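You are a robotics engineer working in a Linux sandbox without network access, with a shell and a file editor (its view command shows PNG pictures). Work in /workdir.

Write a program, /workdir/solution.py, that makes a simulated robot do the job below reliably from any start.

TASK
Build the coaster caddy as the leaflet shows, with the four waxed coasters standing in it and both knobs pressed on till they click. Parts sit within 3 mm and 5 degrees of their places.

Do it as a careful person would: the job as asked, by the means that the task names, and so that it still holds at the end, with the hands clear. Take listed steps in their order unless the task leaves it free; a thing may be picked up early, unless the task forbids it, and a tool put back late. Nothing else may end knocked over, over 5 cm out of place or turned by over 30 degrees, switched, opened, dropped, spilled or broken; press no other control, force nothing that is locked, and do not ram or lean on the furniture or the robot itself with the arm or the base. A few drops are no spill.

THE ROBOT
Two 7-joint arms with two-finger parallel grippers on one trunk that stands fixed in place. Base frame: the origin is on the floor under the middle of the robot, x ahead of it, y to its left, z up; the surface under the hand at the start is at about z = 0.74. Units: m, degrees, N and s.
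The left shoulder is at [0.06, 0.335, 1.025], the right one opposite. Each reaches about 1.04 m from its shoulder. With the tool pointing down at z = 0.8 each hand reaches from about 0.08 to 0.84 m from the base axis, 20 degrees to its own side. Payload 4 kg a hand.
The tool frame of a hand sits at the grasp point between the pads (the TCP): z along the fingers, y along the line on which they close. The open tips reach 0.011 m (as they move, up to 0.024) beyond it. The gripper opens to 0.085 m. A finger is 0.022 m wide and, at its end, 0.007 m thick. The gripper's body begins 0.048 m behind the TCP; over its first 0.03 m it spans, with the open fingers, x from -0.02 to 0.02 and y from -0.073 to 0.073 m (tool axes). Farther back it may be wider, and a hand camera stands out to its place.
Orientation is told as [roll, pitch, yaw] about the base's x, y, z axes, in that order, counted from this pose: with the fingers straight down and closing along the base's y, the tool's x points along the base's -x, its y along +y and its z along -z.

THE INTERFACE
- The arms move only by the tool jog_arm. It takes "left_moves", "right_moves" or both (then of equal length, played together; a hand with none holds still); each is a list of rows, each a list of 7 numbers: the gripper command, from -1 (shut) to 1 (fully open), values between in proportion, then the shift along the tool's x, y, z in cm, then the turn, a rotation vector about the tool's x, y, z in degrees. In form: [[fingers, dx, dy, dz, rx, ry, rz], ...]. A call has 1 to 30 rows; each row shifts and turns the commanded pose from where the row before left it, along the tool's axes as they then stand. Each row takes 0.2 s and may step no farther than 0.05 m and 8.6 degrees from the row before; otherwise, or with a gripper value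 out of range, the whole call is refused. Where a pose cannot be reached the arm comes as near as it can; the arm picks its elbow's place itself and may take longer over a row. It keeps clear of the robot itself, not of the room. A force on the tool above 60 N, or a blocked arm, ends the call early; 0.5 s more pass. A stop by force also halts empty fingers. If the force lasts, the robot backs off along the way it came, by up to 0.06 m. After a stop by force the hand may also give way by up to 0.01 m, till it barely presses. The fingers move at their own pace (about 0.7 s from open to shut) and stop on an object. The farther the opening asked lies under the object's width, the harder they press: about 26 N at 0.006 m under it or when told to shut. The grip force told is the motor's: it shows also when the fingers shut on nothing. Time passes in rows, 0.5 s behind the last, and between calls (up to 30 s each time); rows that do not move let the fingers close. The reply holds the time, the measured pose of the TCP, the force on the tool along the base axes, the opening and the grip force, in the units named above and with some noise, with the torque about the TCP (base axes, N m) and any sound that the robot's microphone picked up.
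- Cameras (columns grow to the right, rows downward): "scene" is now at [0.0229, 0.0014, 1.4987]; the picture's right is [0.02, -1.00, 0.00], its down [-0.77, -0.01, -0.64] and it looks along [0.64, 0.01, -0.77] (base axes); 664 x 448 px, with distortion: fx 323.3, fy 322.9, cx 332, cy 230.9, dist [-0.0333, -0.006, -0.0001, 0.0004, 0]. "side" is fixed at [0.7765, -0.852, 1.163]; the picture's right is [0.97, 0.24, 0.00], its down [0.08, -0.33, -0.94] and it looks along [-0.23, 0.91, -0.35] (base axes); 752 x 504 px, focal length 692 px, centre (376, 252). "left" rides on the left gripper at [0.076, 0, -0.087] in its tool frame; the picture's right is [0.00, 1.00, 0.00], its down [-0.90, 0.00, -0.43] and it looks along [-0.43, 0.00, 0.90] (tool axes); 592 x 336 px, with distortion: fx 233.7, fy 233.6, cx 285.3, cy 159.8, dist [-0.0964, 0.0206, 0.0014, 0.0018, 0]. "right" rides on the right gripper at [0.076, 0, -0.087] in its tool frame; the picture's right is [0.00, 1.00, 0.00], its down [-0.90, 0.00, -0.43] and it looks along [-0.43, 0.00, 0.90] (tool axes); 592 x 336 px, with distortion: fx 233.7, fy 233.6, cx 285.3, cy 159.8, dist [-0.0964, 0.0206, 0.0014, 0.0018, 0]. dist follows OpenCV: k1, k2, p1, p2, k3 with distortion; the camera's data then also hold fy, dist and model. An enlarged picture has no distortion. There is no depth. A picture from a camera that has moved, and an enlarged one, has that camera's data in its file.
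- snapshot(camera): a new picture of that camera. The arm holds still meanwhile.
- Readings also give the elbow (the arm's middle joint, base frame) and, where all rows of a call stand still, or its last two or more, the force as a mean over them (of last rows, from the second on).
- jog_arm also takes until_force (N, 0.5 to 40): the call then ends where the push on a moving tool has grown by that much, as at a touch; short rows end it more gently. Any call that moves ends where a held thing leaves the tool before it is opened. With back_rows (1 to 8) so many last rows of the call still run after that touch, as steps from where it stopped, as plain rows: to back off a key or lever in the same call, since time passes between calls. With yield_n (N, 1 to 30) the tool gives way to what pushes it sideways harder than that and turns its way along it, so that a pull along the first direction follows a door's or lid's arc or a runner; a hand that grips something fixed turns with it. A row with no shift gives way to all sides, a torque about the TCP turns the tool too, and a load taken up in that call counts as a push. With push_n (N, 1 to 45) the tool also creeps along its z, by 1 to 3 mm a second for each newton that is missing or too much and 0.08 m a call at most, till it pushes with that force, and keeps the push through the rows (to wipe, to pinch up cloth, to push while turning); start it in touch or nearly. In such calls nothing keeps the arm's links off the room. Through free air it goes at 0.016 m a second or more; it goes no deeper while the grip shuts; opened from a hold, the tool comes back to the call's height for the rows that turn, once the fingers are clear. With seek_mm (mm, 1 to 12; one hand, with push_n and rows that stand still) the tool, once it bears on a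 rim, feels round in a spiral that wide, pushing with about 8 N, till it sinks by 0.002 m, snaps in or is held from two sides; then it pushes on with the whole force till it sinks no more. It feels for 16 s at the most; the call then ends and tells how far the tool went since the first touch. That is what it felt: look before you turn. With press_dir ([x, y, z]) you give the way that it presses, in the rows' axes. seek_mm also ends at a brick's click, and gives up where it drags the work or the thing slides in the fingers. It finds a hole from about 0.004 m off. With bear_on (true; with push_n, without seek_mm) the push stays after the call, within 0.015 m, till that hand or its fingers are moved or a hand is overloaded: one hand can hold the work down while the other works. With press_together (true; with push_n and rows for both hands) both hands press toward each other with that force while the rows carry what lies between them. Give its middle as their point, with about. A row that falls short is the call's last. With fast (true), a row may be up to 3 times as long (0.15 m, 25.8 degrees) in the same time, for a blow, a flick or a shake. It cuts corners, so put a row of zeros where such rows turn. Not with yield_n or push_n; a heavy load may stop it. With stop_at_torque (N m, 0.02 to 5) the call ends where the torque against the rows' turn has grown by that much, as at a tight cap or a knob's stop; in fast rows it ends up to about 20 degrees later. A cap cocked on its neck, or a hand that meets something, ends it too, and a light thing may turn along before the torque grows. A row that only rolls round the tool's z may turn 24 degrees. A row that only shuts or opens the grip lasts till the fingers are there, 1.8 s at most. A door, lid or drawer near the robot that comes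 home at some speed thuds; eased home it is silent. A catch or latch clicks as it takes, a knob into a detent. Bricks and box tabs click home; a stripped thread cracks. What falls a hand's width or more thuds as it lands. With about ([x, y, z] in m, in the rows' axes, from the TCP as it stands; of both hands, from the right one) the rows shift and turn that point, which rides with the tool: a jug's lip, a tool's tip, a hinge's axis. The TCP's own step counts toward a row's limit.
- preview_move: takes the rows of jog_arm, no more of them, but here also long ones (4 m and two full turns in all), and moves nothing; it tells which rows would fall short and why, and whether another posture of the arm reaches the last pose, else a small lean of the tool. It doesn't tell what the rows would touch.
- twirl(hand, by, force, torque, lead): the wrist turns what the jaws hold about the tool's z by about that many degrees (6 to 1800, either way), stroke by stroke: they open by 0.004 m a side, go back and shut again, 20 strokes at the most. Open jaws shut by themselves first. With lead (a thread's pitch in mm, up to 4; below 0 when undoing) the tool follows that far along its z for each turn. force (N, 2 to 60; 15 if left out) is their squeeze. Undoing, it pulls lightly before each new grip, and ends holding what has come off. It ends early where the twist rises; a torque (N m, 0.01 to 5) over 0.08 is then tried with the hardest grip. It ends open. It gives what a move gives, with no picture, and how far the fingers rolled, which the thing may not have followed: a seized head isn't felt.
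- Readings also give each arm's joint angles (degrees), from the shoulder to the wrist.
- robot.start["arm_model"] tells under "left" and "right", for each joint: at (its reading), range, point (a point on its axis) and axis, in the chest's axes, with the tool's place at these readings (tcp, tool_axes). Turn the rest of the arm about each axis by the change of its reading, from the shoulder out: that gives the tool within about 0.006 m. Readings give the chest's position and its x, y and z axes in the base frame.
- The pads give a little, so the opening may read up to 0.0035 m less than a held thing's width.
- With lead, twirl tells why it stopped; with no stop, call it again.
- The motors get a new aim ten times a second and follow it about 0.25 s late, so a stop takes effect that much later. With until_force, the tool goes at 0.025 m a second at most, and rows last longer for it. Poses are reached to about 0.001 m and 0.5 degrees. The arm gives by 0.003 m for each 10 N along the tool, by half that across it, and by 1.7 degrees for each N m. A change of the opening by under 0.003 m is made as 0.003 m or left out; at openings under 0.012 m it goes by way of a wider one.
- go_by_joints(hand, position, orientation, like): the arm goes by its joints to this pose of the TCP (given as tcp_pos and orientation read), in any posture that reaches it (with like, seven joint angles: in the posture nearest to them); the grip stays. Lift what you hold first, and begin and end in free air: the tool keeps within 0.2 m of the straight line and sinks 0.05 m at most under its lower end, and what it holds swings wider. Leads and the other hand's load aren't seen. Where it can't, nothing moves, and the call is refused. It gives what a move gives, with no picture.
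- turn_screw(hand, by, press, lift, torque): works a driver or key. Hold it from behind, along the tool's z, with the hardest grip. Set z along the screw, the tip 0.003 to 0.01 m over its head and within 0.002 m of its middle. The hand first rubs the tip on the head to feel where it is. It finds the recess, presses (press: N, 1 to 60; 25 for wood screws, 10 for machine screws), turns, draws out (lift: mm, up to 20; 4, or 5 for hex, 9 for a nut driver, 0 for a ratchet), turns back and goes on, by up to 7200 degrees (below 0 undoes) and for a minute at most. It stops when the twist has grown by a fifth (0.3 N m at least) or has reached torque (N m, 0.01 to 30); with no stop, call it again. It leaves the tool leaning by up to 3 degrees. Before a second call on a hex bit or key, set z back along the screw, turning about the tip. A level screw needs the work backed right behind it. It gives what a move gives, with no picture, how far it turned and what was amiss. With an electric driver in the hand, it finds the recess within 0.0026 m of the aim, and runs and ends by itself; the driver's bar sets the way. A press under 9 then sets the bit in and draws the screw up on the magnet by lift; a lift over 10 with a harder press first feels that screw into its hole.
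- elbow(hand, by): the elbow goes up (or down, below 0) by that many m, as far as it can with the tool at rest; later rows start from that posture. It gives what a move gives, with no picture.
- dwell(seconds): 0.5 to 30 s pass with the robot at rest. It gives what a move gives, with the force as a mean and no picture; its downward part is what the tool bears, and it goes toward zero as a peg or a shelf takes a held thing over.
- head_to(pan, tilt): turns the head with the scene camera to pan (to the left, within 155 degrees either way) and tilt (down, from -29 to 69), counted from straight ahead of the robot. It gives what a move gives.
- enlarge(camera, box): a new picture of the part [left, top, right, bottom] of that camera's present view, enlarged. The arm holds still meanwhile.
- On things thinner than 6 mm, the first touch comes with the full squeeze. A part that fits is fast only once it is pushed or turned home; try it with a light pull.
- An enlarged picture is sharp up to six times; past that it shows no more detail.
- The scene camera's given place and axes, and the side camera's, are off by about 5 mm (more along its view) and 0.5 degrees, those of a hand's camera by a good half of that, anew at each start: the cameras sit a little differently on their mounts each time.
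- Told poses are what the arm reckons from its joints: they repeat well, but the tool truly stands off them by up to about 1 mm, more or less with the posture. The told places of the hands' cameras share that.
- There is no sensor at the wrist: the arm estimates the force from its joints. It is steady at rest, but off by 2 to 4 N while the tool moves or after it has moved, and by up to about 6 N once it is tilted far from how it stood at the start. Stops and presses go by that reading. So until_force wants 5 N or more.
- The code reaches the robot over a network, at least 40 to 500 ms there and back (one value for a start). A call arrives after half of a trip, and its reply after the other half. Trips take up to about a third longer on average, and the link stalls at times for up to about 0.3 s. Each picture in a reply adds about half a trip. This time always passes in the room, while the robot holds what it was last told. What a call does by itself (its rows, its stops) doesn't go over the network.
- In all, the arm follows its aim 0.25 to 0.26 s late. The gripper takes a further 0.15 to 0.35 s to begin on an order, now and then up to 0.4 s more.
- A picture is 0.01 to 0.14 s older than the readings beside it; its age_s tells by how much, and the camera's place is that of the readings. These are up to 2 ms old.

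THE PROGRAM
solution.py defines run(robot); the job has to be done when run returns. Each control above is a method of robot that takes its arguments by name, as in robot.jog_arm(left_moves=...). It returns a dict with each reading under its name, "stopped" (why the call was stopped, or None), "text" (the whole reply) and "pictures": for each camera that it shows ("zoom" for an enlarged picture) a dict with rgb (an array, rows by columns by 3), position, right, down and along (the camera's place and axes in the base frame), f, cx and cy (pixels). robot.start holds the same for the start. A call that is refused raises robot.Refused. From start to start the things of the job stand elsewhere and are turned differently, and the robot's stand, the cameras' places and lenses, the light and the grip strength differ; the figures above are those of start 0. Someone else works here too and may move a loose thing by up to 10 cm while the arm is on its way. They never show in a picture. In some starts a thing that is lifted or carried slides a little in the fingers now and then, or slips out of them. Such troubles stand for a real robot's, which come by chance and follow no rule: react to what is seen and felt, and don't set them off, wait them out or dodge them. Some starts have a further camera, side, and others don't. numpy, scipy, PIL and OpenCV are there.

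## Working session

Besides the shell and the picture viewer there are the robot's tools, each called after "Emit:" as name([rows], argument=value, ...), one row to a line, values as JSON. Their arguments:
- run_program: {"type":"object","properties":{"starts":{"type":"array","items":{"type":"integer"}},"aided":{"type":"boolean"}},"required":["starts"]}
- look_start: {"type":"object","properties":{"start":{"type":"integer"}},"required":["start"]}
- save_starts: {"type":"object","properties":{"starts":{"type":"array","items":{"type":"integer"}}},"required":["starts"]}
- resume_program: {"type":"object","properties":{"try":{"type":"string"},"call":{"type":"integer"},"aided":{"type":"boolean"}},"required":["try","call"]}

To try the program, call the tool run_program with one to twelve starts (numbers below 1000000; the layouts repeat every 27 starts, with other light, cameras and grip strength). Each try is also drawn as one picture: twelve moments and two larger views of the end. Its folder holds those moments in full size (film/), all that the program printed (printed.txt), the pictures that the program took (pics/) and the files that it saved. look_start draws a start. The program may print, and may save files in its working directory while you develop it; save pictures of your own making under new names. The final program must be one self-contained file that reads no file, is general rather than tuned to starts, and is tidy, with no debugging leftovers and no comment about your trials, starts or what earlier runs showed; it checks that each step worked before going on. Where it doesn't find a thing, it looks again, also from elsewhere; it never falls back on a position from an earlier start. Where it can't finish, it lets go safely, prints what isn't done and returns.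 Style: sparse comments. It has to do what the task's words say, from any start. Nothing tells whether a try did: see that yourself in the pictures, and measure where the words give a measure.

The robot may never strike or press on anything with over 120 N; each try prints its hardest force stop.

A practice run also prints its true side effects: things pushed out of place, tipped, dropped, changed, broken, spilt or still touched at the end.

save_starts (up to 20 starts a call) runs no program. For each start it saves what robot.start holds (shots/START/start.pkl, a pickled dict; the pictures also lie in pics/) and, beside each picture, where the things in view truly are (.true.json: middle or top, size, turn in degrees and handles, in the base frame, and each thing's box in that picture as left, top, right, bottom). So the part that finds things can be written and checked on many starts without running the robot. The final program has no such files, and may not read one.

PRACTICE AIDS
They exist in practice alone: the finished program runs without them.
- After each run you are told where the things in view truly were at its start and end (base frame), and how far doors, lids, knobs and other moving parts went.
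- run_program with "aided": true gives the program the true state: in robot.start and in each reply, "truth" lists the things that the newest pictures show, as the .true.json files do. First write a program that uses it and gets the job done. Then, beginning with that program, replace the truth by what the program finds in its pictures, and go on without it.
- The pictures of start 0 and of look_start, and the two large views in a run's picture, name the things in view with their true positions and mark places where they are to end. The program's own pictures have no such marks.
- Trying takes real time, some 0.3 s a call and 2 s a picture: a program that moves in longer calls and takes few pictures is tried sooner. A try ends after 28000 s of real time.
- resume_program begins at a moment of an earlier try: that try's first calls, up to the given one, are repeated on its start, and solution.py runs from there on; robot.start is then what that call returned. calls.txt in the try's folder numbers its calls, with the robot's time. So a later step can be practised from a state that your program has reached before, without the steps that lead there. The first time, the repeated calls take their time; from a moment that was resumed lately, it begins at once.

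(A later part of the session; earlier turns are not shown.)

```bash
cd /workdir; cat dev_v5/p[0-9]_*.py > solution.py; python3 -m py_compile solution.py; cat dev/p2_vision.py
```

```text
# ---------------------------------------------------------------- pictures

BENCH = np.array([(x, y, TABLE) for x in np.arange(0.16, 1.0, 0.007) for y in np.arange(-0.66, 0.46, 0.007)])


def camera_pose(position, right, down, along):
    T = pose(position)
    T[:3, :3] = Rotation.from_matrix(np.transpose([right, down, along])).as_matrix()
    return T


def tones_of(rgb):
    """Brightness, redness and yellowness, such that their differences don't depend on the light."""
    r, g, b = np.moveaxis(np.log(rgb), -1, 0)
    return np.stack([g, 2 * (r - g), g - b], -1)


class Picture:
    def __init__(self, data, T=None, hand=Shape()):
        self.data, self.hand = data, hand
        self.T = camera_pose(data["position"], data["right"], data["down"], data["along"]) if T is None else T
        self.focal = np.array([data["f"], data.get("fy") or data["f"]])
        self.middle = np.array([data["cx"], data["cy"]]) - 0.5
        self.lens = np.zeros(5) if data.get("dist") is None else np.asarray(data["dist"], float)
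        self.rgb = cv2.GaussianBlur(np.asarray(data["rgb"], np.float32), (0, 0), 0.7) + 8
        self.size = np.array(self.rgb.shape[1::-1])
        self.tones = tones_of(self.rgb)

    @property
    def eye(self):
        return self.T[:3, 3]

    def project(self, points):
        v = (points - self.eye) @ self.T[:3, :3]
        depth = np.maximum(v[..., 2], 1e-3)
        x, y = v[..., 0] / depth, v[..., 1] / depth
        k1, k2, p1, p2, k3 = self.lens
        r = np.minimum(x * x + y * y, 2.5)
        gain = 1 + r * (k1 + r * (k2 + r * k3))
        bent = [x * gain + 2 * p1 * x * y + p2 * (r + 2 * x * x), y * gain + p1 * (r + 2 * y * y) + 2 * p2 * x * y]
        return np.stack(bent, -1) * self.focal + self.middle

    def rays(self, pixels):
        flat = cv2.undistortPoints(((pixels - self.middle) / self.focal)[:, None], np.eye(3), self.lens)[:, 0]
        return np.c_[flat, np.ones(len(flat))] @ self.T[:3, :3].T

    def inside(self, pixels, margin=3):
        return ((pixels >= margin) & (pixels <= self.size - 1 - margin)).all(-1)

    def pixel_size(self, point):
        return (point - self.eye) @ self.T[:3, 2] / self.focal[0]

    def hidden(self, points, screens):
        hidden = np.zeros(len(points), bool)
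        for solid in self.hand.solids + screens.solids:
            hidden |= solid.hides(points, self.eye)
        return hidden

    def visible(self, shape, screens):
        """The marks of a placed shape that this camera sees, moved onto their bevels."""
        m = shape.marks
        view = self.eye - m["at"]
        f1, f2 = (m["n1"] * view).sum(1), (m["n2"] * view).sum(1)
        outline = f1 * f2 < 0
        keep = outline | ((f1 > 0) & (f2 > 0) & ~m["smooth"])
        keep &= self.inside(self.project(m["at"])) & (abs((unit(view) * m["along"]).sum(1)) < 0.97)
        m, f1, f2, outline = m[keep], f1[keep], f2[keep], outline[keep]
        blocked = self.hidden(m["at"] + (m["n1"] + m["n2"]) * 0.0004, screens + shape)
        back = np.where(outline, np.where((f1 > 0) == (f1 + f2 > 0), 1.0, 0.0), 0.5)[:, None]
        m["at"] -= m["bevel"][:, None] * (back * m["n1"] + (1 - back) * m["n2"])
        return m[~blocked]

    def normals(self, marks):
        """The marks' pixels, and the directions along and across their edges there."""
        pixels = self.project(marks["at"])
        along = (self.project(marks["at"] + marks["along"] * MM) - pixels)
        return pixels, along, unit(along)[:, ::-1] * [1, -1]

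    def edges_near(self, marks, reach):
        """Offsets (pixels) and strengths of the tone changes across each mark."""
        pixels, along, across = self.normals(marks)
        offsets = np.arange(-reach - 1.5, reach + 1.6, 0.5)
        line = pixels[:, None] + offsets[:, None] * across[:, None]
        rgb = sum(sample(self.rgb, line + k * along[:, None]) for k in (-1.0, -0.5, 0.0, 0.5, 1.0)) / 5
        tones = tones_of(rgb)
        change = norm(tones[:, 2:] - tones[:, :-2])
        slope = change * (rgb[:, 2:] + rgb[:, :-2]).mean(-1)
        left, mid, right = slope[:, :-2], slope[:, 1:-1], slope[:, 2:]
        peak = (mid > left) & (mid >= right)
        exact = offsets[2:-2] + 0.25 * (left - right) / np.minimum(left - 2 * mid + right, -1e-9)
        return across, np.where(peak, exact, 0.0), np.where(peak, change[:, 1:-1], 0.0)

    @cached_property
    def edges(self):
        """How clearly an edge of each of eight directions runs through each pixel."""
        gx, gy = (cv2.Sobel(self.tones, cv2.CV_32F, *d, scale=0.125) for d in ((1, 0), (0, 1)))
        xx, xy, yy = (gx * gx).sum(2), (gx * gy).sum(2), (gy * gy).sum(2)
        energy = xx + yy + 1e-9
        clear = energy / (energy + 0.035 ** 2)
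        return np.array([clear * ((xx * np.cos(a) ** 2 + 2 * xy * np.cos(a) * np.sin(a) + yy * np.sin(a) ** 2) / energy) ** 4
                         for a in np.arange(8) * np.pi / 8], np.float32)

    def depth(self, shape):
        """How far ahead each pixel meets the hand or this shape."""
        rays = self.rays(np.indices(self.size).T.reshape(-1, 2)).reshape(*self.size[::-1], 3)
        depth = np.full(rays.shape[:2], 9.0, np.float32)
        for solid in self.hand.solids + shape.solids:
            near = self.without(np.ones_like(depth), Shape([solid]), False) == 0
            slope = rays[near] @ solid.planes[:, :3].T
            enter = np.where(slope < -1e-6, (solid.planes[:, :3] @ self.eye + solid.planes[:, 3]) / -np.minimum(slope, -1e-6), 0)
            depth[near] = np.minimum(depth[near], enter.max(1))
        return depth

    @cached_property
    def woods(self):
        """How much each pixel looks like pale wood or walnut, judged against the green bench."""
        pixels = self.project(BENCH)
        tones = sample(self.tones, pixels[None, self.inside(pixels)])[0]
        tones = tones[tones[:, 0] > np.percentile(tones[:, 0], 30)]
        bench = np.median(tones[tones[:, 1] <= np.percentile(tones[:, 1], 15)], 0)
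        red, yellow = (self.tones[..., 1] - bench[1]) / 2, self.tones[..., 2] - bench[2]
        overexposed = ramp(self.rgb[..., 0], 250, 258)
        wood = np.maximum(ramp(red, 0.15, 0.25), overexposed) * ramp(yellow, 0.0, 0.1) * ramp(red, 0.85, 0.7)
        return {"pale": wood * ramp(red - yellow, 0.22, 0.14) * ramp(yellow, 1.1, 0.9),
                "walnut": wood * ramp(red - yellow, 0.1, 0.18) * ramp(red, 0.28, 0.38)}

    def without(self, image, shape, hand=True):
        image = image.copy()
        for solid in self.hand.solids * hand + shape.solids:
            ahead = solid.wire[self.pixel_size(solid.wire) > 2e-5]
            if len(ahead) > 2:
                cv2.fillConvexPoly(image, cv2.convexHull(self.project(ahead).clip(-3000, 3000).astype(np.int32)), 0)
        return image


def ramp(values, zero, one):
    return np.clip((values - zero) / (one - zero), 0, 1).astype(np.float32)


def widened(layers, blur):
    disc = cv2.getStructuringElement(cv2.MORPH_ELLIPSE, (2 * int(round(blur / 2)) + 1,) * 2)
    return np.array([cv2.GaussianBlur(cv2.dilate(layer, disc), (0, 0), blur / 2) for layer in layers])


def direction_of(x, y):
    return np.rint(np.arctan2(y, x) * np.float32(8 / np.pi)).astype(np.int32) & 7


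def sample(image, pixels):
    parts = np.array_split(pixels.astype(np.float32), len(pixels) // 30000 + 1)
    return np.concatenate([cv2.remap(image, p[..., 0], p[..., 1], cv2.INTER_LINEAR, borderMode=cv2.BORDER_REPLICATE) for p in parts])


# ---------------------------------------------------------------- fitting

def spread(x, y, z, roll, pitch, yaw):
    """Standard deviations of a pose along its own axes, from mm and degrees."""
    return np.maximum(np.r_[np.array([x, y, z]) * MM, np.radians([roll, pitch, yaw])], 1e-6)


@dataclass
class Guess:
    """A shape at a pose that a fit may change by about its spread."""
    shape: Shape
    T: np.ndarray
    spread: np.ndarray
    change: np.ndarray = field(default_factory=lambda: np.zeros(6))
    support: float = 0.0
    match: float = 0.0
    seen: int = 0
    score: float = 0.0

    def placed(self):
        return self.shape.moved(self.T)


def measure(picture, T, placed, screens, window):
    """For each visible mark: pixels per twist of T, then its edge's offset and strength, noise, window and share."""
    marks = picture.visible(placed, screens)
    if not len(marks):
        return np.zeros((0, 11))
    at, axes = marks["at"], T[:3, :3]
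    size = picture.pixel_size(at)
    width = np.maximum(window / size, 1.2)
    across, found, strength = picture.edges_near(marks, min(np.ceil(2 * np.median(width)), 40))
    best = np.arange(len(marks)), (np.sqrt(strength) * np.exp(-0.5 * (found / width[:, None]) ** 2)).argmax(1)
    here = picture.project(at)
    slopes = np.stack([((picture.project(at + d) - here) * across).sum(1) / 1e-4 for d in np.eye(3) * 1e-4], 1)
    return np.c_[slopes @ axes, np.cross(at - T[:3, 3], slopes) @ axes, found[best], strength[best],
                 np.hypot(0.25, 0.00025 / size), width, marks["share"]]


def fit(pictures, guess, screens=Shape(), reach=0.004):
    """Moves the guess till its edges lie on the pictures' edges."""
    prior = guess.spread ** -2.0
    for window in [reach * 0.55 ** k for k in range(9) if reach * 0.55 ** k > 0.001] + [0.001, 0.0008]:
        placed = guess.placed()
        table = np.vstack([measure(picture, guess.T, placed, screens, window) for picture in pictures])
        levers, (found, strength, noise, width, share) = table[:, :6], table[:, 6:].T
        clear = strength ** 2 / (strength ** 2 + 0.03 ** 2)
        move = np.zeros(6)
        for soft in (3.0, 2.0, 1.5, 1.5):
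            miss = (found - levers @ move) / (soft * np.maximum(noise, width / 3))
            weight = clear * share / noise ** 2 / (1 + miss ** 2) ** 2
            move = np.linalg.solve(levers.T @ (levers * weight[:, None]) + np.diag(prior),
                                   levers.T @ (weight * found) - prior * guess.change)
        guess.T, guess.change = guess.T @ twist(move), guess.change + move
    guess.seen = len(table)
    if guess.seen:
        guess.support = np.mean((strength > 0.02) & (abs(found) < 2.5 * noise))
        guess.match = np.average(clear * np.exp(-0.25 * (found / noise) ** 2), weights=share)
    return guess


def search(picture, shape, T, span, turn, screens=Shape(), step=0.002):
    """The shift in T's own x and y, and the turn about its z, that best lay the shape on edges."""
    layers = widened(picture.edges, max(1.5, step / picture.pixel_size(T[:3, 3])))
    grid = np.arange(-int(span / step), int(span / step) + 1) * step
    shifts = np.array([(x, y, 0.0) for x in grid for y in grid if np.hypot(x, y) <= span]) @ T[:3, :3].T
    angle = np.degrees(1.5 * step / max(norm(shape.marks["at"][:, :2]).max(), step))
    best = (0.0, T)
    for yaw in np.arange(-int(turn / angle), int(turn / angle) + 1) * angle:
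        turned = T @ pose(yaw=yaw)
        marks = picture.visible(shape.moved(turned), screens)
        if len(marks) < 6:
            continue
        marks = marks[::1 + len(marks) // 160]
        layer = direction_of(*picture.normals(marks)[2].T)
        pixels = picture.project(marks["at"] + shifts[:, None]).round().astype(int)
        x, y = np.clip(pixels, 0, picture.size - 1).transpose(2, 0, 1)
        scores = (layers[layer, y, x] * picture.inside(pixels)) @ marks["share"] / marks["share"].sum()
        if scores.max() > best[0]:
            best = (scores.max(), shifted(turned, shifts[scores.argmax()]))
    return best


def probes(shape, off=0.013, level=True):
    """Points inside a shape, and a level ring or a whole shell round it."""
    corners = shape.points()
    cloud = np.random.default_rng(0).uniform(corners.min(0) - 0.02, corners.max(0) + 0.02, (6000, 3))
    core = cloud[shape.distance(cloud) < -0.002][:60]
    if level:
        cloud[:, 2] = core[:, 2].mean()
    return core, cloud[abs(shape.distance(cloud) - off) < 0.003][:40]


def likeness(picture, image, points, places):
    pixels = picture.project(points + places[:, None])
    return (sample(image, pixels) * picture.inside(pixels, 0)).mean(1)


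def detect(picture, shape, wood, rest, screens, body=None, turn=180):
    """The best fit of a shape that lies anywhere on the bench as rest shows, or None.

    The body is the part of the shape that is made of that wood. Its colour
    proposes poses, and the edges judge them.
    """
    image = picture.without(picture.woods[wood], screens)
    core, ring = probes((body or shape).moved(rest))
    places = BENCH - (0, 0, TABLE)
    pixels = picture.project(places + core.mean(0))
    near = sample(cv2.dilate(image, np.ones((9, 9))), pixels[None])[0]
    places = places[(near > 0.5) & picture.inside(pixels)]
    proposals = []
    for yaw in np.arange(0, turn, 6) if len(places) else []:
        R = pose(yaw=yaw)
        scores = likeness(picture, image, apply(R, core), places) - 0.6 * likeness(picture, image, apply(R, ring), places)
        proposals += [(scores[i], pose(places[i], yaw)) for i in np.argsort(-scores)[:40] if scores[i] > 0.3]
    best, tried = None, []
    for _, P in sorted(proposals, key=lambda proposal: -proposal[0]):
        if len(tried) < 5 and all(d > 0.02 or 20 < a < turn - 20 for d, a in (gap(P, Q) for Q in tried)):
            tried.append(P)
            guess = refit(picture, shape, P @ rest, screens, 0.012, 8 if turn > 6 else 0)
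            colour = likeness(picture, image, apply(guess.T @ inverse(rest), core), np.zeros((1, 3)))[0]
            guess.score = guess.support * colour
            if guess.seen > 8 and guess.score > (best.score if best else 0.4):
                best = guess
    return best


def refit(picture, shape, T, screens, span, turn):
    """Fits a shape that lies level, within this span and turn of T."""
    upright = pose(T[:3, 3])
    guess = Guess(shape.moved(inverse(upright) @ T), upright, spread(5, 5, 0.7, 0.2, 0.2, 2 if turn else 0))
    if span:
        guess.T = search(picture, guess.shape, upright, span, turn, screens)[1]
    fit([picture], guess, screens, 0.003)
    guess.shape, guess.T = shape, pose((*guess.T[:2, 3], T[2, 3]), heading(guess.T)) @ inverse(upright) @ T
    return guess


def shown(picture, shape, screens):
    """The share of a placed shape that nothing hides."""
    core = probes(shape)[0]
    return np.mean(picture.inside(picture.project(core), 10) & ~picture.hidden(core, screens))


def wood_share(picture, shape, wood, screens):
    core = probes(shape)[0]
    core = core[picture.inside(picture.project(core)) & ~picture.hidden(core, screens)]
    return likeness(picture, picture.woods[wood], core, np.zeros((1, 3)))[0] if len(core) > 5 else 0.0


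class Watch:
    """The outline of a held part's ends as it shows just after the grasp."""

    def __init__(self, picture, placed, screens):
        marks = picture.visible(placed, screens)
        view = picture.eye - marks["at"]
        marks = marks[(marks["n1"] * view).sum(1) * (marks["n2"] * view).sum(1) < 0]
        pixels, _, across = picture.normals(marks)
        sink = ((picture.project(marks["at"] - MM * UP) - pixels) * across).sum(1)
        inward = ((picture.project(marks["at"] - MM * (marks["n1"] + marks["n2"])) - pixels) * across).sum(1)
        _, found, strength = picture.edges_near(marks, 3)
        best = np.arange(len(marks)), strength.argmax(1)
        self.ends = Shape(marks=[marks]).moved(inverse(picture.T))
        self.at, self.sink, self.inward = found[best], sink, np.sign(inward)
        self.weight = (sink * self.inward > 0.5) * abs(sink) * marks["share"] * ramp(strength[best], 0.03, 0.1)

    def slid(self, picture, allowed):
        """Whether a later picture shows that they have sunk by more than the allowed mm."""
        if self.weight.sum() < 0.3:
            return False
        marks = self.ends.moved(picture.T).marks
        across, found, strength = picture.edges_near(marks, 14)
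        sunk = (found - self.at[:, None]) / np.where(self.weight > 0, self.sink, 1)[:, None]
        edge_there = (strength * ((sunk > -1.5) & (sunk < allowed))).max(1) > 0.03
        within = picture.project(marks["at"]) + across * (self.at + allowed * self.sink + 2 * self.inward)[:, None]
        wood_there = sample(picture.woods["pale"] + picture.woods["walnut"], within[None])[0]
        return min(np.average(there, weights=self.weight) for there in (edge_there, wood_there)) < 0.25


class Evidence:
    """Rates many poses of a part at once, by the edges and the wood in a picture that known things don't explain."""

    def __init__(self, picture, shape, wood, screens, same_wood):
        self.picture, self.depth = picture, picture.depth(screens).ravel()
        known, marks = np.zeros_like(picture.edges), picture.visible(screens, Shape())
        pixels, along, across = picture.normals(marks)
        for turn, step in product((-1, 0, 1), (-1.3, 0, 1.3)):
            x, y = np.clip(pixels + step * along, 0, picture.size - 1).round().astype(int).T
            known[(direction_of(*across.T) + turn) % 8, y, x] = 1
        self.edges = picture.edges * (1 - 0.8 * np.array([cv2.dilate(layer, np.ones((5, 5))) for layer in known]))
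        wood = cv2.morphologyEx(picture.woods[wood], cv2.MORPH_CLOSE, np.ones((7, 7)))
        self.new = cv2.erode(picture.without(wood, same_wood), np.ones((3, 3)))
        self.wood = np.maximum(wood, ramp(picture.rgb[..., 1], 55, 40))  # shaded faces have no colour
        weights = np.cumsum(shape.marks["share"] * np.where(shape.marks["smooth"], 0.1, 1.0))
        marks = shape.marks[np.searchsorted(weights, np.linspace(0.5, 71.5, 72) / 72 * weights[-1])]
        self.at, self.along, self.n1, self.n2 = (marks[name].T.astype(np.float32) for name in ("at", "along", "n1", "n2"))
        self.sharp = ~marks["smooth"]

    def focus(self, blur):
        layers = widened(self.edges, blur)
        self.layers = (layers - cv2.GaussianBlur(layers.mean(0), (0, 0), 8) - 0.1).ravel()
        wood, new = widened([self.wood, self.new], blur + 3)
        self.colour = (wood - 1 + 0.15 * new).ravel()

    def rate(self, poses):
        picture = self.picture
        seen = (inverse(picture.T) @ poses).astype(np.float32)
        R, t = seen[:, :3, :3], seen[:, :3, 3:]
        (x, y, z), (u, v, w) = (R @ self.at + t).swapaxes(0, 1), (R @ self.along).swapaxes(0, 1)
        eye = -(R * t).sum(1)
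        f1, f2 = (eye @ n > (n * self.at).sum(0) for n in (self.n1, self.n2))
        x, y = x / np.maximum(z, 0.01), y / np.maximum(z, 0.01)
        r = np.minimum(x * x + y * y, 2.5)
        gain = 1 + r * (float(picture.lens[0]) + r * float(picture.lens[1]))
        i, j = ((a * gain * float(f) + float(c + 0.5)).astype(np.int32) for a, f, c in zip((x, y), picture.focal, picture.middle))
        width, height = picture.size.tolist()
        index = (j * width + i).clip(0, width * height - 1)
        free = (i > 0) & (i < width) & (j > 0) & (j < height) & (z < self.depth.take(index) + 0.004)
        edge = self.layers.take(direction_of(v - y * w, x * w - u) * (width * height) + index)
        facing = (f1 ^ f2) | (f1 & self.sharp)
        return (self.colour.take(index) * free).mean(1) + (edge * (facing & free)).sum(1) / (facing.sum(1) + 2)


def climb(evidence, poses):
    """The best poses that random steps from these lead to, best first."""
    random = np.random.default_rng(0)
    rate = lambda poses: np.concatenate([sum(e.rate(part) for e in evidence) for part in np.array_split(poses, len(poses) // 500 + 1)])
    for blur, keep, rounds in ((6, 3000, 15), (4, 1000, 50), (2.5, 250, 100), (1.5, 60, 100)):
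        for e in evidence:
            e.focus(blur)
        scores = rate(poses)
        order = np.argsort(-scores)
        cells = np.floor(poses[order, :3, 1:].reshape(-1, 9) / np.tile((0.3, 0.3, 0.008), 3))
        order = order[np.sort(np.unique(cells, axis=0, return_index=True)[1])[:keep]]
        poses, scores = poses[order], scores[order]
        for _ in range(rounds):
            steps = random.normal(size=(len(poses), 6)) * (random.random((len(poses), 6)) < 0.5) * spread(*[blur] * 6)
            tries = poses.copy()
            tries[:, :3, 3] += (poses[:, :3, :3] @ steps[:, :3, None])[..., 0]
            tries[:, :3, :3] = poses[:, :3, :3] @ Rotation.from_rotvec(steps[:, 3:]).as_matrix()
            new = rate(tries)
            poses[new > scores], scores = tries[new > scores], np.maximum(scores, new)
    return poses[np.argsort(-scores)]


def locate(pictures, shape, wood, starts, screens, same_wood):
    """The best fit of a part that lies in any way, from pictures of several sides and poses to start from."""
    centre = pose(shape.middle())
    centred = shape.moved(inverse(centre))
    evidence = [Evidence(picture, centred, wood, screens, same_wood) for picture in pictures]

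    def tried(T):
        guess = fit(pictures, Guess(centred, T, spread(5, 5, 5, 8, 5, 5)), screens, 0.003)
        guess.score = np.mean([e.rate(guess.T[None]) for e in evidence]) * guess.match ** 0.5
        return guess

    chosen = []
    for T in climb(evidence, starts @ centre):
        chosen += [T] if len(chosen) < 6 and all(centred.apart(T, other) > 0.005 for other in chosen) else []
    guesses = sorted(map(tried, chosen), key=lambda guess: -guess.score)
    guesses += [tried(guess.T @ pose(yaw=yaw, roll=roll)) for guess, yaw, roll in product(guesses[:2], (0, 180), range(0, 360, 45))]
    best = max(guesses, key=lambda guess: guess.score)
    best.shape, best.T = shape, best.T @ inverse(centre)
    return best


def engraving(pictures, T, screens):
    """For the two faces of a coaster, how much of a pattern shows there; None for a hidden face."""
    grid = np.array([(x, 0, z) for x in range(-36, 37, 2) for z in range(12, 84, 2)]) * MM
    amounts = []
    for side in (-1, 1):
        face, best = apply(T, grid + (0, side * 0.0075, 0)), (0.25, None)
        for picture in pictures:
            pixels = picture.project(face)
            free = picture.inside(pixels) & ~picture.hidden(face, screens)
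            view = free.mean() * unit(picture.eye - face.mean(0)) @ T[:3, 1] * side
            if view > best[0]:
                best = (view, np.ptp(np.percentile(sample(picture.tones, pixels[None, free])[0, :, 0], (10, 80))))
        amounts.append(best[1])
    return amounts
```

Emit:
run_program(starts=[101])

```text
start 101: the program ran to its end; ended at 467 s after 239 calls; force stops 0; side effects: none; picture: runs/034_start101/film.png
truly, at the start (base frame, m): caddy base middle [0.485, -0.09, 0.75], turned -90.0 degrees; waxed coaster middle [0.485, 0.199, 0.792], turned 0.0 degrees; waxed coaster middle [0.485, 0.153, 0.792], turned 0.0 degrees; waxed coaster middle [0.485, 0.107, 0.792], turned 0.0 degrees; waxed coaster middle [0.485, 0.061, 0.792], turned 0.0 degrees; caddy end piece middle [0.485, -0.273, 0.83], turned -90.0 degrees; caddy rail middle [0.294, 0.037, 0.751], turned 82.0 degrees; caddy end piece middle [0.485, -0.337, 0.83], turned -90.0 degrees; caddy rail middle [0.369, 0.15, 0.751], turned -76.0 degrees; caddy handle bar middle [0.359, -0.058, 0.746], turned -92.0 degrees; caddy knob middle [0.316, -0.302, 0.751], turned -167.0 degrees; caddy knob middle [0.548, -0.383, 0.751], turned 147.0 degrees; red hose plug middle [0.445, -0.478, 0.747], turned -90.0 degrees; coaster caddy leaflet middle [0.682, -0.041, 0.873], turned -87.0 degrees; red hose plug middle [0.445, -0.532, 0.747], turned -90.0 degrees; red trainer hose middle [0.353, -0.543, 0.744]
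truly, at the end (base frame, m): caddy base middle [0.469, -0.087, 0.75], turned -91.0 degrees; waxed coaster middle [0.469, -0.126, 0.793], turned -1.0 degrees; waxed coaster middle [0.469, -0.1, 0.793], turned -1.0 degrees; waxed coaster middle [0.47, -0.074, 0.793], turned -2.0 degrees; waxed coaster middle [0.471, -0.048, 0.793], turned -2.0 degrees; caddy end piece middle [0.471, -0.021, 0.831], turned -91.0 degrees; caddy rail middle [0.414, -0.086, 0.787], turned 89.0 degrees; caddy end piece middle [0.468, -0.153, 0.831], turned -91.0 degrees; caddy rail middle [0.525, -0.088, 0.787], turned -91.0 degrees; caddy handle bar middle [0.359, -0.058, 0.746], turned -92.0 degrees; caddy knob middle [0.316, -0.302, 0.751], turned -167.0 degrees; caddy knob middle [0.548, -0.383, 0.751], turned 147.0 degrees; green trainer hose middle [0.353, -0.655, 0.744]
Stopped: the handle bar can't be reached. Not fitted: 1 x handle bar, 2 x knob
```

View /workdir/runs/034_start101/film.png

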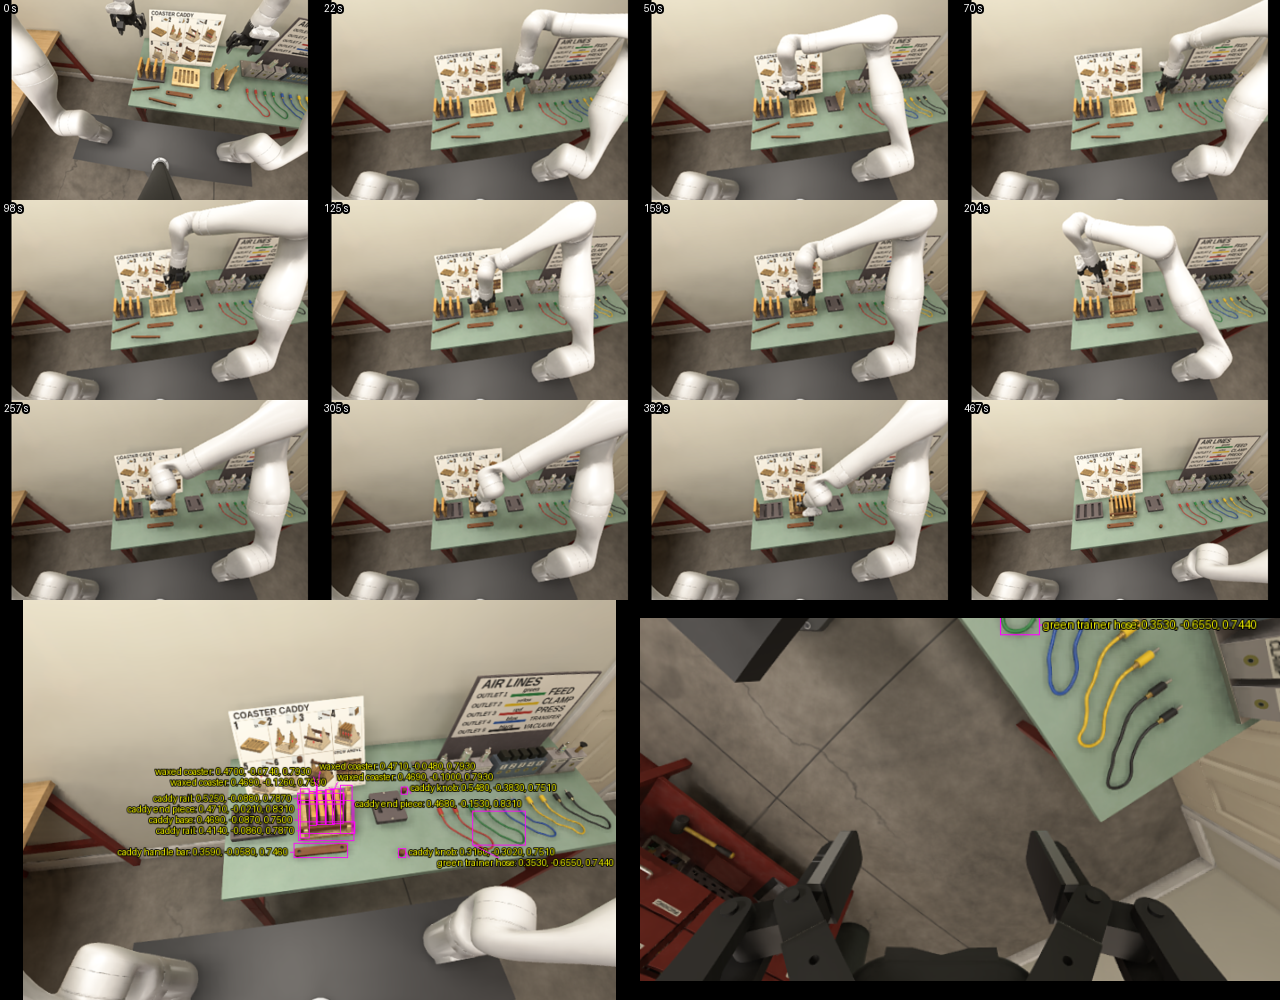

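```bash
cd /workdir; ls runs/034_start101 runs/034_start101/pics | head -70; tail -50 runs/034_start101/calls.txt | cut -c1-200; cat dev/plan_test.py; cat dev/h.py
```

```text
runs/034_start101:
calls.txt
film
film.png
pics
printed.txt
solution.py

runs/034_start101/pics:
000_left.json
000_left.png
000_right.json
000_right.png
000_scene.json
000_scene.png
000_side.json
000_side.png
006_scene.json
006_scene.png
007_zoom.json
007_zoom.png
014_right.json
014_right.png
020_right.json
020_right.png
026_right.json
026_right.png
036_right.json
036_right.png
043_right.json
043_right.png
049_right.json
049_right.png
054_right.json
054_right.png
063_right.json
063_right.png
070_right.json
070_right.png
077_right.json
077_right.png
082_right.json
082_right.png
113_right.json
113_right.png
119_right.json
119_right.png
125_right.json
125_right.png
155_right.json
155_right.png
161_right.json
161_right.png
167_right.json
167_right.png
177_right.json
177_right.png
183_right.json
183_right.png
189_right.json
189_right.png
194_right.json
194_right.png
214_right.json
214_right.png
220_right.json
220_right.png
225_right.json
225_right.png
231_right.json
190 355.6 s snapshot
191 361.9 s jog_arm
192 365.1 s jog_arm
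193 366.6 s jog_arm
194 367.8 s dwell
195 367.9 s snapshot
196 369.9 s jog_arm
197 374.0 s jog_arm
198 376.7 s jog_arm
199 379.3 s jog_arm
200 381.6 s jog_arm
201 385.4 s jog_arm
202 386.9 s jog_arm
203 389.3 s jog_arm
204 391.0 s jog_arm
205 392.1 s dwell
206 392.3 s snapshot
207 393.4 s preview_move
208 393.6 s preview_move
209 394.6 s jog_arm
210 397.1 s jog_arm
211 398.2 s dwell
212 398.4 s snapshot
213 400.6 s jog_arm
214 403.8 s jog_arm
215 405.5 s jog_arm
216 406.6 s dwell
217 406.8 s snapshot
218 413.0 s jog_arm
219 416.5 s jog_arm
220 419.7 s jog_arm
221 420.9 s dwell
222 421.1 s snapshot
223 423.3 s jog_arm
224 427.3 s jog_arm
225 430.2 s jog_arm
226 432.7 s jog_arm
227 434.9 s jog_arm
228 437.1 s jog_arm
229 439.2 s jog_arm
230 442.0 s jog_arm
231 445.0 s jog_arm
232 446.4 s jog_arm
233 448.9 s jog_arm
234 450.5 s jog_arm
235 451.7 s dwell
236 451.9 s snapshot
237 461.1 s preview_move
238 462.2 s jog_arm
239 467.4 s jog_arm
exec(open('/workdir/dev/h.py').read())
LOG=lambda *a: None
class Rb:
    Refused=KeyError
    def preview_move(s,**k): return {'text':''}
def world(n):
    tr=truth_of(n); r=Rb(); r.start=pickle.load(open(f'/workdir/shots/{n}/start.pkl','rb'))
    job=Job(r); b=job.bench
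    g=lambda nm:[t for t in tr if t['name']==nm]
    base=g('caddy base'); co=g('waxed coaster'); en=g('caddy end piece')
    if not base or len(co)<4 or len(en)<2: return None
    c=np.mean([t['centre'] for t in co],0); e=np.mean([t['centre'] for t in en],0)
    yaw=np.degrees(np.arctan2(*(e-c)[1::-1]))
    b.base=pose((*base[0]['centre'][:2],.76),base[0]['yaw'])
    for name,p in (('rack',c),('stand',e)):
        b.fixed[name]=pose((*p[:2],.76),yaw+90); k,sl=HOLDERS[name]; b.loose+=[Part(k,b.fixed[name]@S,False) for S in sl]
    row=pose((*e[:2],TABLE),yaw)
    b.row=row; b.rough=set()
    lf=g('coaster caddy leaflet')
    u=apply(inverse(row),lf[0]['centre']) if lf else (-.225,.2)
    b.fixed['leaflet']=row@pose((u[0],u[1]-0.0965,0))
    zones = [(165, 500, -220, 50, 16), (160, 500, 50, 200, 130), (190, 500, 160, 200, 420), (-600, 500, 320, 360, 600)]
    b.keep_off = total(slab(rectangle(*zone[:4]), 0, zone[4]) for zone in zones).moved(row)
    for nm,k in (('caddy rail',RAIL),('caddy handle bar',BAR),('caddy knob',KNOB)):
        b.loose+=[Part(k,pose((*t['centre'][:2],TABLE),0 if k is KNOB else t['yaw'])) for t in g(nm)]
    for a in job.arms: a.T=a.aim=a.rest; a.joints=[0]*6+[180-a.winding(a.rest)]
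    return job
if __name__=='__main__':
  for n in map(int,sys.argv[1:]):
    job=world(n)
    if not job: print(n,'no truth'); continue
    b=job.bench; out=[]; t=time.time()
    for kind in STEPS:
        while b.free_seats(kind):
            if not any(p.kind is kind for p in b.loose): out.append(kind.name[0]+'?'); break
            try: plan=job.choose(kind)
            except Trouble as e: out.append('**'+kind.name+'**'); b.fitted+=[Part(kind,S) for S in b.free_seats(kind)]; b.loose=[p for p in b.loose if p.kind is not kind]; break
            if plan.seat is None: out.append('**shift '+kind.name+'**'); b.loose.remove(plan.part); b.loose.append(Part(kind,next(job.free_spots(plan,plan.take(),inverse(plan.grip.T))),False,True)); continue
            take=plan.take(); ar=b.things(plan.part)+b.keep_off; put=job.goal(plan)
            way,roomy,toll=job.carry_way(plan,take,raised(put,kind.hover)); G=inverse(plan.grip.T)
            body=hand_shape(plan.grip.width)+kind.shape.moved(G); cl=min(clearance(body.moved(T),ar,0.02) for T in paced(way[5:],0.005)[::2]) if os.environ.get('CL') else 0
            hi=max((T@G)[2,3] for T in way)-TABLE
            rk=gap(plan.grip.rock,np.eye(4))[1]
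            out.append('%s%s%.1f[%d%s %d/%d h%d n%d/%d c%d]'%(kind.name[0].upper(),plan.arm.side[0],plan.cost,round(-np.degrees(np.arcsin(plan.grip.T[2,0]))),'r%d'%round(rk) if rk>1 else '',b.room(take,plan.grip.width+.016,plan.part)*1000,b.room(put,plan.grip.width+.004,plan.part)*1000,hi*1000,roomy,len(way),cl*1000))
            b.loose.remove(plan.part); plan.part.T=plan.seat; b.fitted.append(plan.part)
    print(n,' '.join(out),'%.0fs'%(time.time()-t),flush=True)
exec(open('/workdir/dev/lib.py').read().replace('os.path.abspath(__file__)','"/workdir/dev/x"'))
```

```bash
cd /workdir; grep -nE "PLAN|TROUBLE|LOCATED|locate|truth|NOTE|SLIDE|true " runs/028_start23/log.txt | cut -c1-230 | head -90
```

```text
9:  27 PLAN end piece right cost 0.70 part (479.7 -224.1 760.0 | [0.  0.  0.5]) grip (0.0 0.0 123.0 | [0. 0. 0.]) rock 0 seat (-66.0 0.0 0.0 | [  0.   0. -90.]) 0
44:  71       true caddy base [ -2.3  -3.  -10. ] yaw 0.3 tilt 0
45:  71       true caddy end piece [-68.3  -3.6  71. ] yaw -179.7 tilt 0
51:  79 NOTE touch True
53:  80       true caddy base [ -2.3  -3.  -10. ] yaw 0.3 tilt 0
54:  80       true caddy end piece [-68.3  -3.6  71. ] yaw -179.7 tilt 0
57:  82 PLAN end piece right cost 0.40 part (481.5 -284.7 760.0 | [ 0.   0.  -0.1]) grip (0.0 0.0 123.0 | [  0.   0. 180.]) rock 0 seat (66.0 0.0 0.0 | [ 0.  0. 90.]) 0
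93: 127       true caddy base [ -2.1  -3.1 -10. ] yaw 0.2 tilt 0
94: 127       true caddy end piece [-68.1  -3.7  71. ] yaw -179.8 tilt 0
95: 127       true caddy end piece [63.9 -2.6 71. ] yaw 0.2 tilt 0
101: 136 NOTE touch True
103: 137       true caddy base [ -2.1  -3.1 -10. ] yaw 0.2 tilt 0
104: 137       true caddy end piece [-68.1  -3.7  71. ] yaw -179.8 tilt 0
105: 137       true caddy end piece [63.9 -2.6 71. ] yaw 0.2 tilt 0
108: 142 PLAN rail right cost 0.49 part (302.7 91.8 740.0 | [  0.    0.  103.7]) grip (0.0 0.0 29.0 | [  0.   0. 180.]) rock 0 seat (0.0 55.0 16.0 | [  0.   0. 180.]) 0
122: 157 NOTE pushes [(1, '(368.4 -12.5 808.9 | [  0.  -12.   -2.6])'), (-1, '(562.6 -21.3 808.9 | [-0.  12.  -2.6])')]
127: 172     SLIDE [ 0 ] weight 0.94
128: 172 TROUBLE the rail slid in the fingers
137: 195 PLAN rail right cost 0.31 part (348.9 43.4 740.0 | [   0.     0.  -179.8]) grip (0.0 0.0 29.0 | [0. 0. 0.]) rock 0 seat (0.0 55.0 16.0 | [  0.   0. 180.]) 0
155: 209 NOTE pushes [(1, '(369.7 -13.6 808.9 | [  0.   12.  177.9])'), (-1, '(564.0 -20.8 808.9 | [  0.  -12.  177.9])')]
185: 242 NOTE touch True
187: 243       true caddy base [  1.6  -2.1 -10. ] yaw -1.0 tilt 0
188: 243       true caddy end piece [-64.5  -0.3  71. ] yaw 178.0 tilt 0
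189: 243       true caddy rail [ 3.7 53.1 27. ] yaw -1.0 tilt 0
190: 243       true caddy end piece [67.7 -3.8 71. ] yaw -2.0 tilt 0
193: 246 PLAN rail right cost 2.49 part (385.5 181.2 740.0 | [ 0.   0.  88.3]) grip (0.0 0.0 32.7 | [  0.   0. 180.]) rock 18 seat (0.0 -55.0 16.0 | [0. 0. 0.]) 0
206: 260 NOTE pushes [(-1, '(366.5 -122.7 808.9 | [  0.   12.  176.2])'), (1, '(560.5 -135.6 808.9 | [  0.  -12.  176.2])')]
237: 318 NOTE touch False
239: 319       true caddy base [ -2.6   2.6 -10. ] yaw 0.9 tilt 0
240: 319       true caddy end piece [-68.7   2.   71. ] yaw -179.1 tilt 0
241: 319       true caddy rail [-3.4 57.7 27. ] yaw 0.9 tilt 0
242: 319       true caddy end piece [63.5  4.1 71. ] yaw 0.9 tilt 0
243: 319       true caddy rail [ -0.7 -53.4  36. ] yaw -179.1 tilt 43
260: 348 NOTE touch False
262: 350       true caddy base [ -3.6   2.5 -10. ] yaw 0.9 tilt 0
263: 350       true caddy end piece [-69.7   2.   71. ] yaw 179.9 tilt 0
264: 350       true caddy rail [-3.4 57.7 27. ] yaw 0.9 tilt 0
265: 350       true caddy end piece [62.5  4.1 71. ] yaw -0.1 tilt 0
266: 350       true caddy rail [ -3.8 -52.6  36. ] yaw -179.1 tilt 42
283: 379 NOTE touch False
285: 380       true caddy base [ -1.6   2.6 -10. ] yaw 0.9 tilt 0
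286: 380       true caddy end piece [-67.7   2.1  71. ] yaw -178.1 tilt 0
287: 380       true caddy rail [-3.4 57.7 27. ] yaw 0.9 tilt 0
288: 380       true caddy end piece [64.4  5.2 71. ] yaw 1.9 tilt 0
289: 380       true caddy rail [  0.2 -52.4  36. ] yaw -179.1 tilt 43
290: 380 TROUBLE the rail doesn't sit right
318: 420   locate score 0.10 match 0.38 n 450 (465.5 -136.1 784.7 | [ 43.9   1.  176. ])
319: 420 LOCATED rail False loose [] fitted 3
320: 420       truth [([0.47, -0.019, 0.787], -3.0, 0), ([0.466, -0.129, 0.796], 177.0, 43)]
349: 476   locate score 0.06 match 0.40 n 345 (159.0 -398.3 734.6 | [ 66.4 -17.8  56.9])
350: 476 LOCATED rail False loose [] fitted 3
351: 476       truth [([0.47, -0.019, 0.787], -3.0, 0), ([0.466, -0.129, 0.796], 177.0, 43)]
382: 509   locate score 0.09 match 0.30 n 461 (464.2 -137.9 785.7 | [-44.7   0.   -3. ])
383: 509 LOCATED rail False loose [] fitted 3
384: 509       truth [([0.47, -0.019, 0.787], -3.0, 0), ([0.466, -0.129, 0.796], 177.0, 43)]
385: 509 TROUBLE the rail wasn't found
415: 554   locate score 0.13 match 0.43 n 494 (462.2 -137.8 785.8 | [-46.  -0.  -3.])
416: 554 LOCATED rail True loose [('(462.2 -137.8 785.8 | [-46.  -0.  -3.])', array([ 462.6, -129.9,  793.4]))] fitted 3
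417: 554       truth [([0.47, -0.019, 0.787], -3.0, 0), ([0.466, -0.129, 0.796], 177.0, 43)]
420: 564 PLAN rail right cost 1.53 part (462.2 -137.8 785.8 | [-46.  -0.  -3.]) grip (25.0 -0.0 29.0 | [  0.   0. 180.]) rock 0 seat (0.0 -55.0 16.0 | [0. 0. 0.]) 0
437: 584 NOTE pushes [(-1, '(370.6 -129.6 808.9 | [  0.   12.  177.1])'), (1, '(564.7 -139.5 808.9 | [  0.  -12.  177.1])')]
474: 642 NOTE touch False
476: 643       true caddy base [ -0.1   2.1 -10. ] yaw 0.7 tilt 0
477: 643       true caddy end piece [-66.1   2.1  71. ] yaw -178.3 tilt 0
478: 643       true caddy rail [-1.6 57.1 27. ] yaw 0.7 tilt 0
479: 643       true caddy end piece [65.9  4.2 71. ] yaw 1.7 tilt 0
480: 643       true caddy rail [  1.5 -52.9  36. ] yaw -179.3 tilt 43
497: 672 NOTE touch False
499: 673       true caddy base [ -1.1   2.1 -10. ] yaw 0.7 tilt 0
500: 673       true caddy end piece [-67.1   2.   71. ] yaw -179.3 tilt 0
501: 673       true caddy rail [-1.6 57.1 27. ] yaw 0.7 tilt 0
502: 673       true caddy end piece [65.   3.1 71. ] yaw 0.7 tilt 0
503: 673       true caddy rail [ -1.5 -53.   36. ] yaw -179.3 tilt 42
520: 699 NOTE touch False
522: 701       true caddy base [ -0.1   3.1 -10. ] yaw 0.7 tilt 0
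523: 701       true caddy end piece [-66.1   2.1  71. ] yaw -178.3 tilt 0
524: 701       true caddy rail [-1.7 58.1 27. ] yaw 0.7 tilt 0
525: 701       true caddy end piece [65.9  4.2 71. ] yaw 1.7 tilt 0
526: 701       true caddy rail [  1.5 -52.9  36. ] yaw -179.3 tilt 43
527: 701 TROUBLE the rail doesn't sit right
554: 738   locate score 0.10 match 0.41 n 447 (469.9 -135.1 784.3 | [ 43.9   0.9 177.1])
555: 738 LOCATED rail False loose [] fitted 3
556: 738       truth [([0.472, -0.017, 0.787], -2.0, 0), ([0.47, -0.128, 0.796], 178.0, 43)]
585: 791   locate score 0.06 match 0.34 n 314 (163.6 -397.2 736.6 | [-90.4 -29.    5. ])
586: 791 LOCATED rail False loose [] fitted 3
587: 791       truth [([0.472, -0.017, 0.787], -2.0, 0), ([0.47, -0.128, 0.796], 178.0, 43)]
618: 827   locate score 0.11 match 0.36 n 459 (468.9 -136.9 785.3 | [-42.7   0.1  -1.9])
619: 827 LOCATED rail True loose [('(468.9 -136.9 785.3 | [-42.7   0.1  -1.9])', array([ 469.1, -129.4,  793.4]))] fitted 3
620: 827       truth [([0.472, -0.017, 0.787], -2.0, 0), ([0.47, -0.128, 0.796], 178.0, 43)]
623: 834 PLAN rail right cost 2.58 part (468.9 -136.9 785.3 | [-42.7   0.1  -1.9]) grip (-25.0 0.0 29.0 | [0. 0. 0.]) rock 0 seat (0.0 -55.0 16.0 | [0. 0. 0.]) 0
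```

```bash
cd /workdir; W=220 dev/lg.sh runs/028_start23 193 240 2>/dev/null | head -60 || true; cat dev/lg.sh; grep -nE "PLAN|TROUBLE|LOCATED|NOTE|SLIDE" runs/028_start23/log.txt | cut -c1-200 | tail -n +36
```

```text
#!/bin/sh
# compact view of a log: lg.sh RUN [from] [to]
sed -e 's/ J \[[^]]*\]//' -e 's/ err \[[^]]*\]//' -e 's/  */ /g' -e 's/, /,/g' /workdir/runs/$1/log.txt | sed -n "${2:-1},${3:-\$}p" | cut -c1-${W:-260}
850:1146 TROUBLE the coaster didn't go home
860:1178 PLAN coaster right cost 2.29 part (348.9 43.4 740.0 | [   0.     0.  -149.8]) grip (43.2 -0.0 102.6 | [  0. -20. 180.]) rock 0 seat (-39.0 0.0 -14.0 | [ 0.  0. 90.]) 2
1031:1432 TROUBLE the coaster didn't go home
1045:1470 PLAN coaster left cost 2.36 part (348.9 43.4 740.0 | [ 0.   0.  30.2]) grip (-43.2 0.0 102.6 | [  0. -20.   0.]) rock 0 seat (-39.0 0.0 -14.0 | [ 0.  0. 90.]) 2
1095:1505 PLAN coaster left cost 4.18 part (482.7 161.9 745.0 | [0. 0. 1.]) grip (43.2 -0.0 102.6 | [  0. -20. 180.]) rock 0 seat (-13.0 0.0 -14.0 | [ 0.  0. 90.]) 2
1140:1536 PLAN coaster left cost 4.22 part (481.9 207.9 745.0 | [0. 0. 1.]) grip (43.2 -0.0 102.6 | [  0. -20. 180.]) rock 0 seat (13.0 0.0 -14.0 | [ 0.  0. 90.]) 2
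1187:1587 PLAN coaster left cost 4.24 part (481.1 253.9 745.0 | [0. 0. 1.]) grip (43.2 -0.0 102.6 | [  0. -20. 180.]) rock 0 seat (39.0 0.0 -14.0 | [ 0.  0. 90.]) 2
1238:1635 PLAN handle bar left cost 0.81 part (308.3 -93.0 740.0 | [ 0.   0.  75.8]) grip (0.0 0.0 26.5 | [0. 0. 0.]) rock 0 seat (0.0 0.0 132.0 | [  0.   0. 180.]) 0
1282:1714 PLAN knob left cost 1.67 part (321.7 -260.6 740.0 | [0. 0. 0.]) grip (0.0 0.0 28.0 | [  0.   0. 150.]) rock 0 seat (-66.0 0.0 144.0 | [ 0.  0. 30.]) 0
1315:1759 PLAN knob right cost 1.89 part (489.5 -357.4 740.0 | [ 0.  0. -0.]) grip (0.0 0.0 28.0 | [  0.   0. -30.]) rock 0 seat (66.0 0.0 144.0 | [ 0.  0. 30.]) 0
1376:1849 NOTE touch True
```

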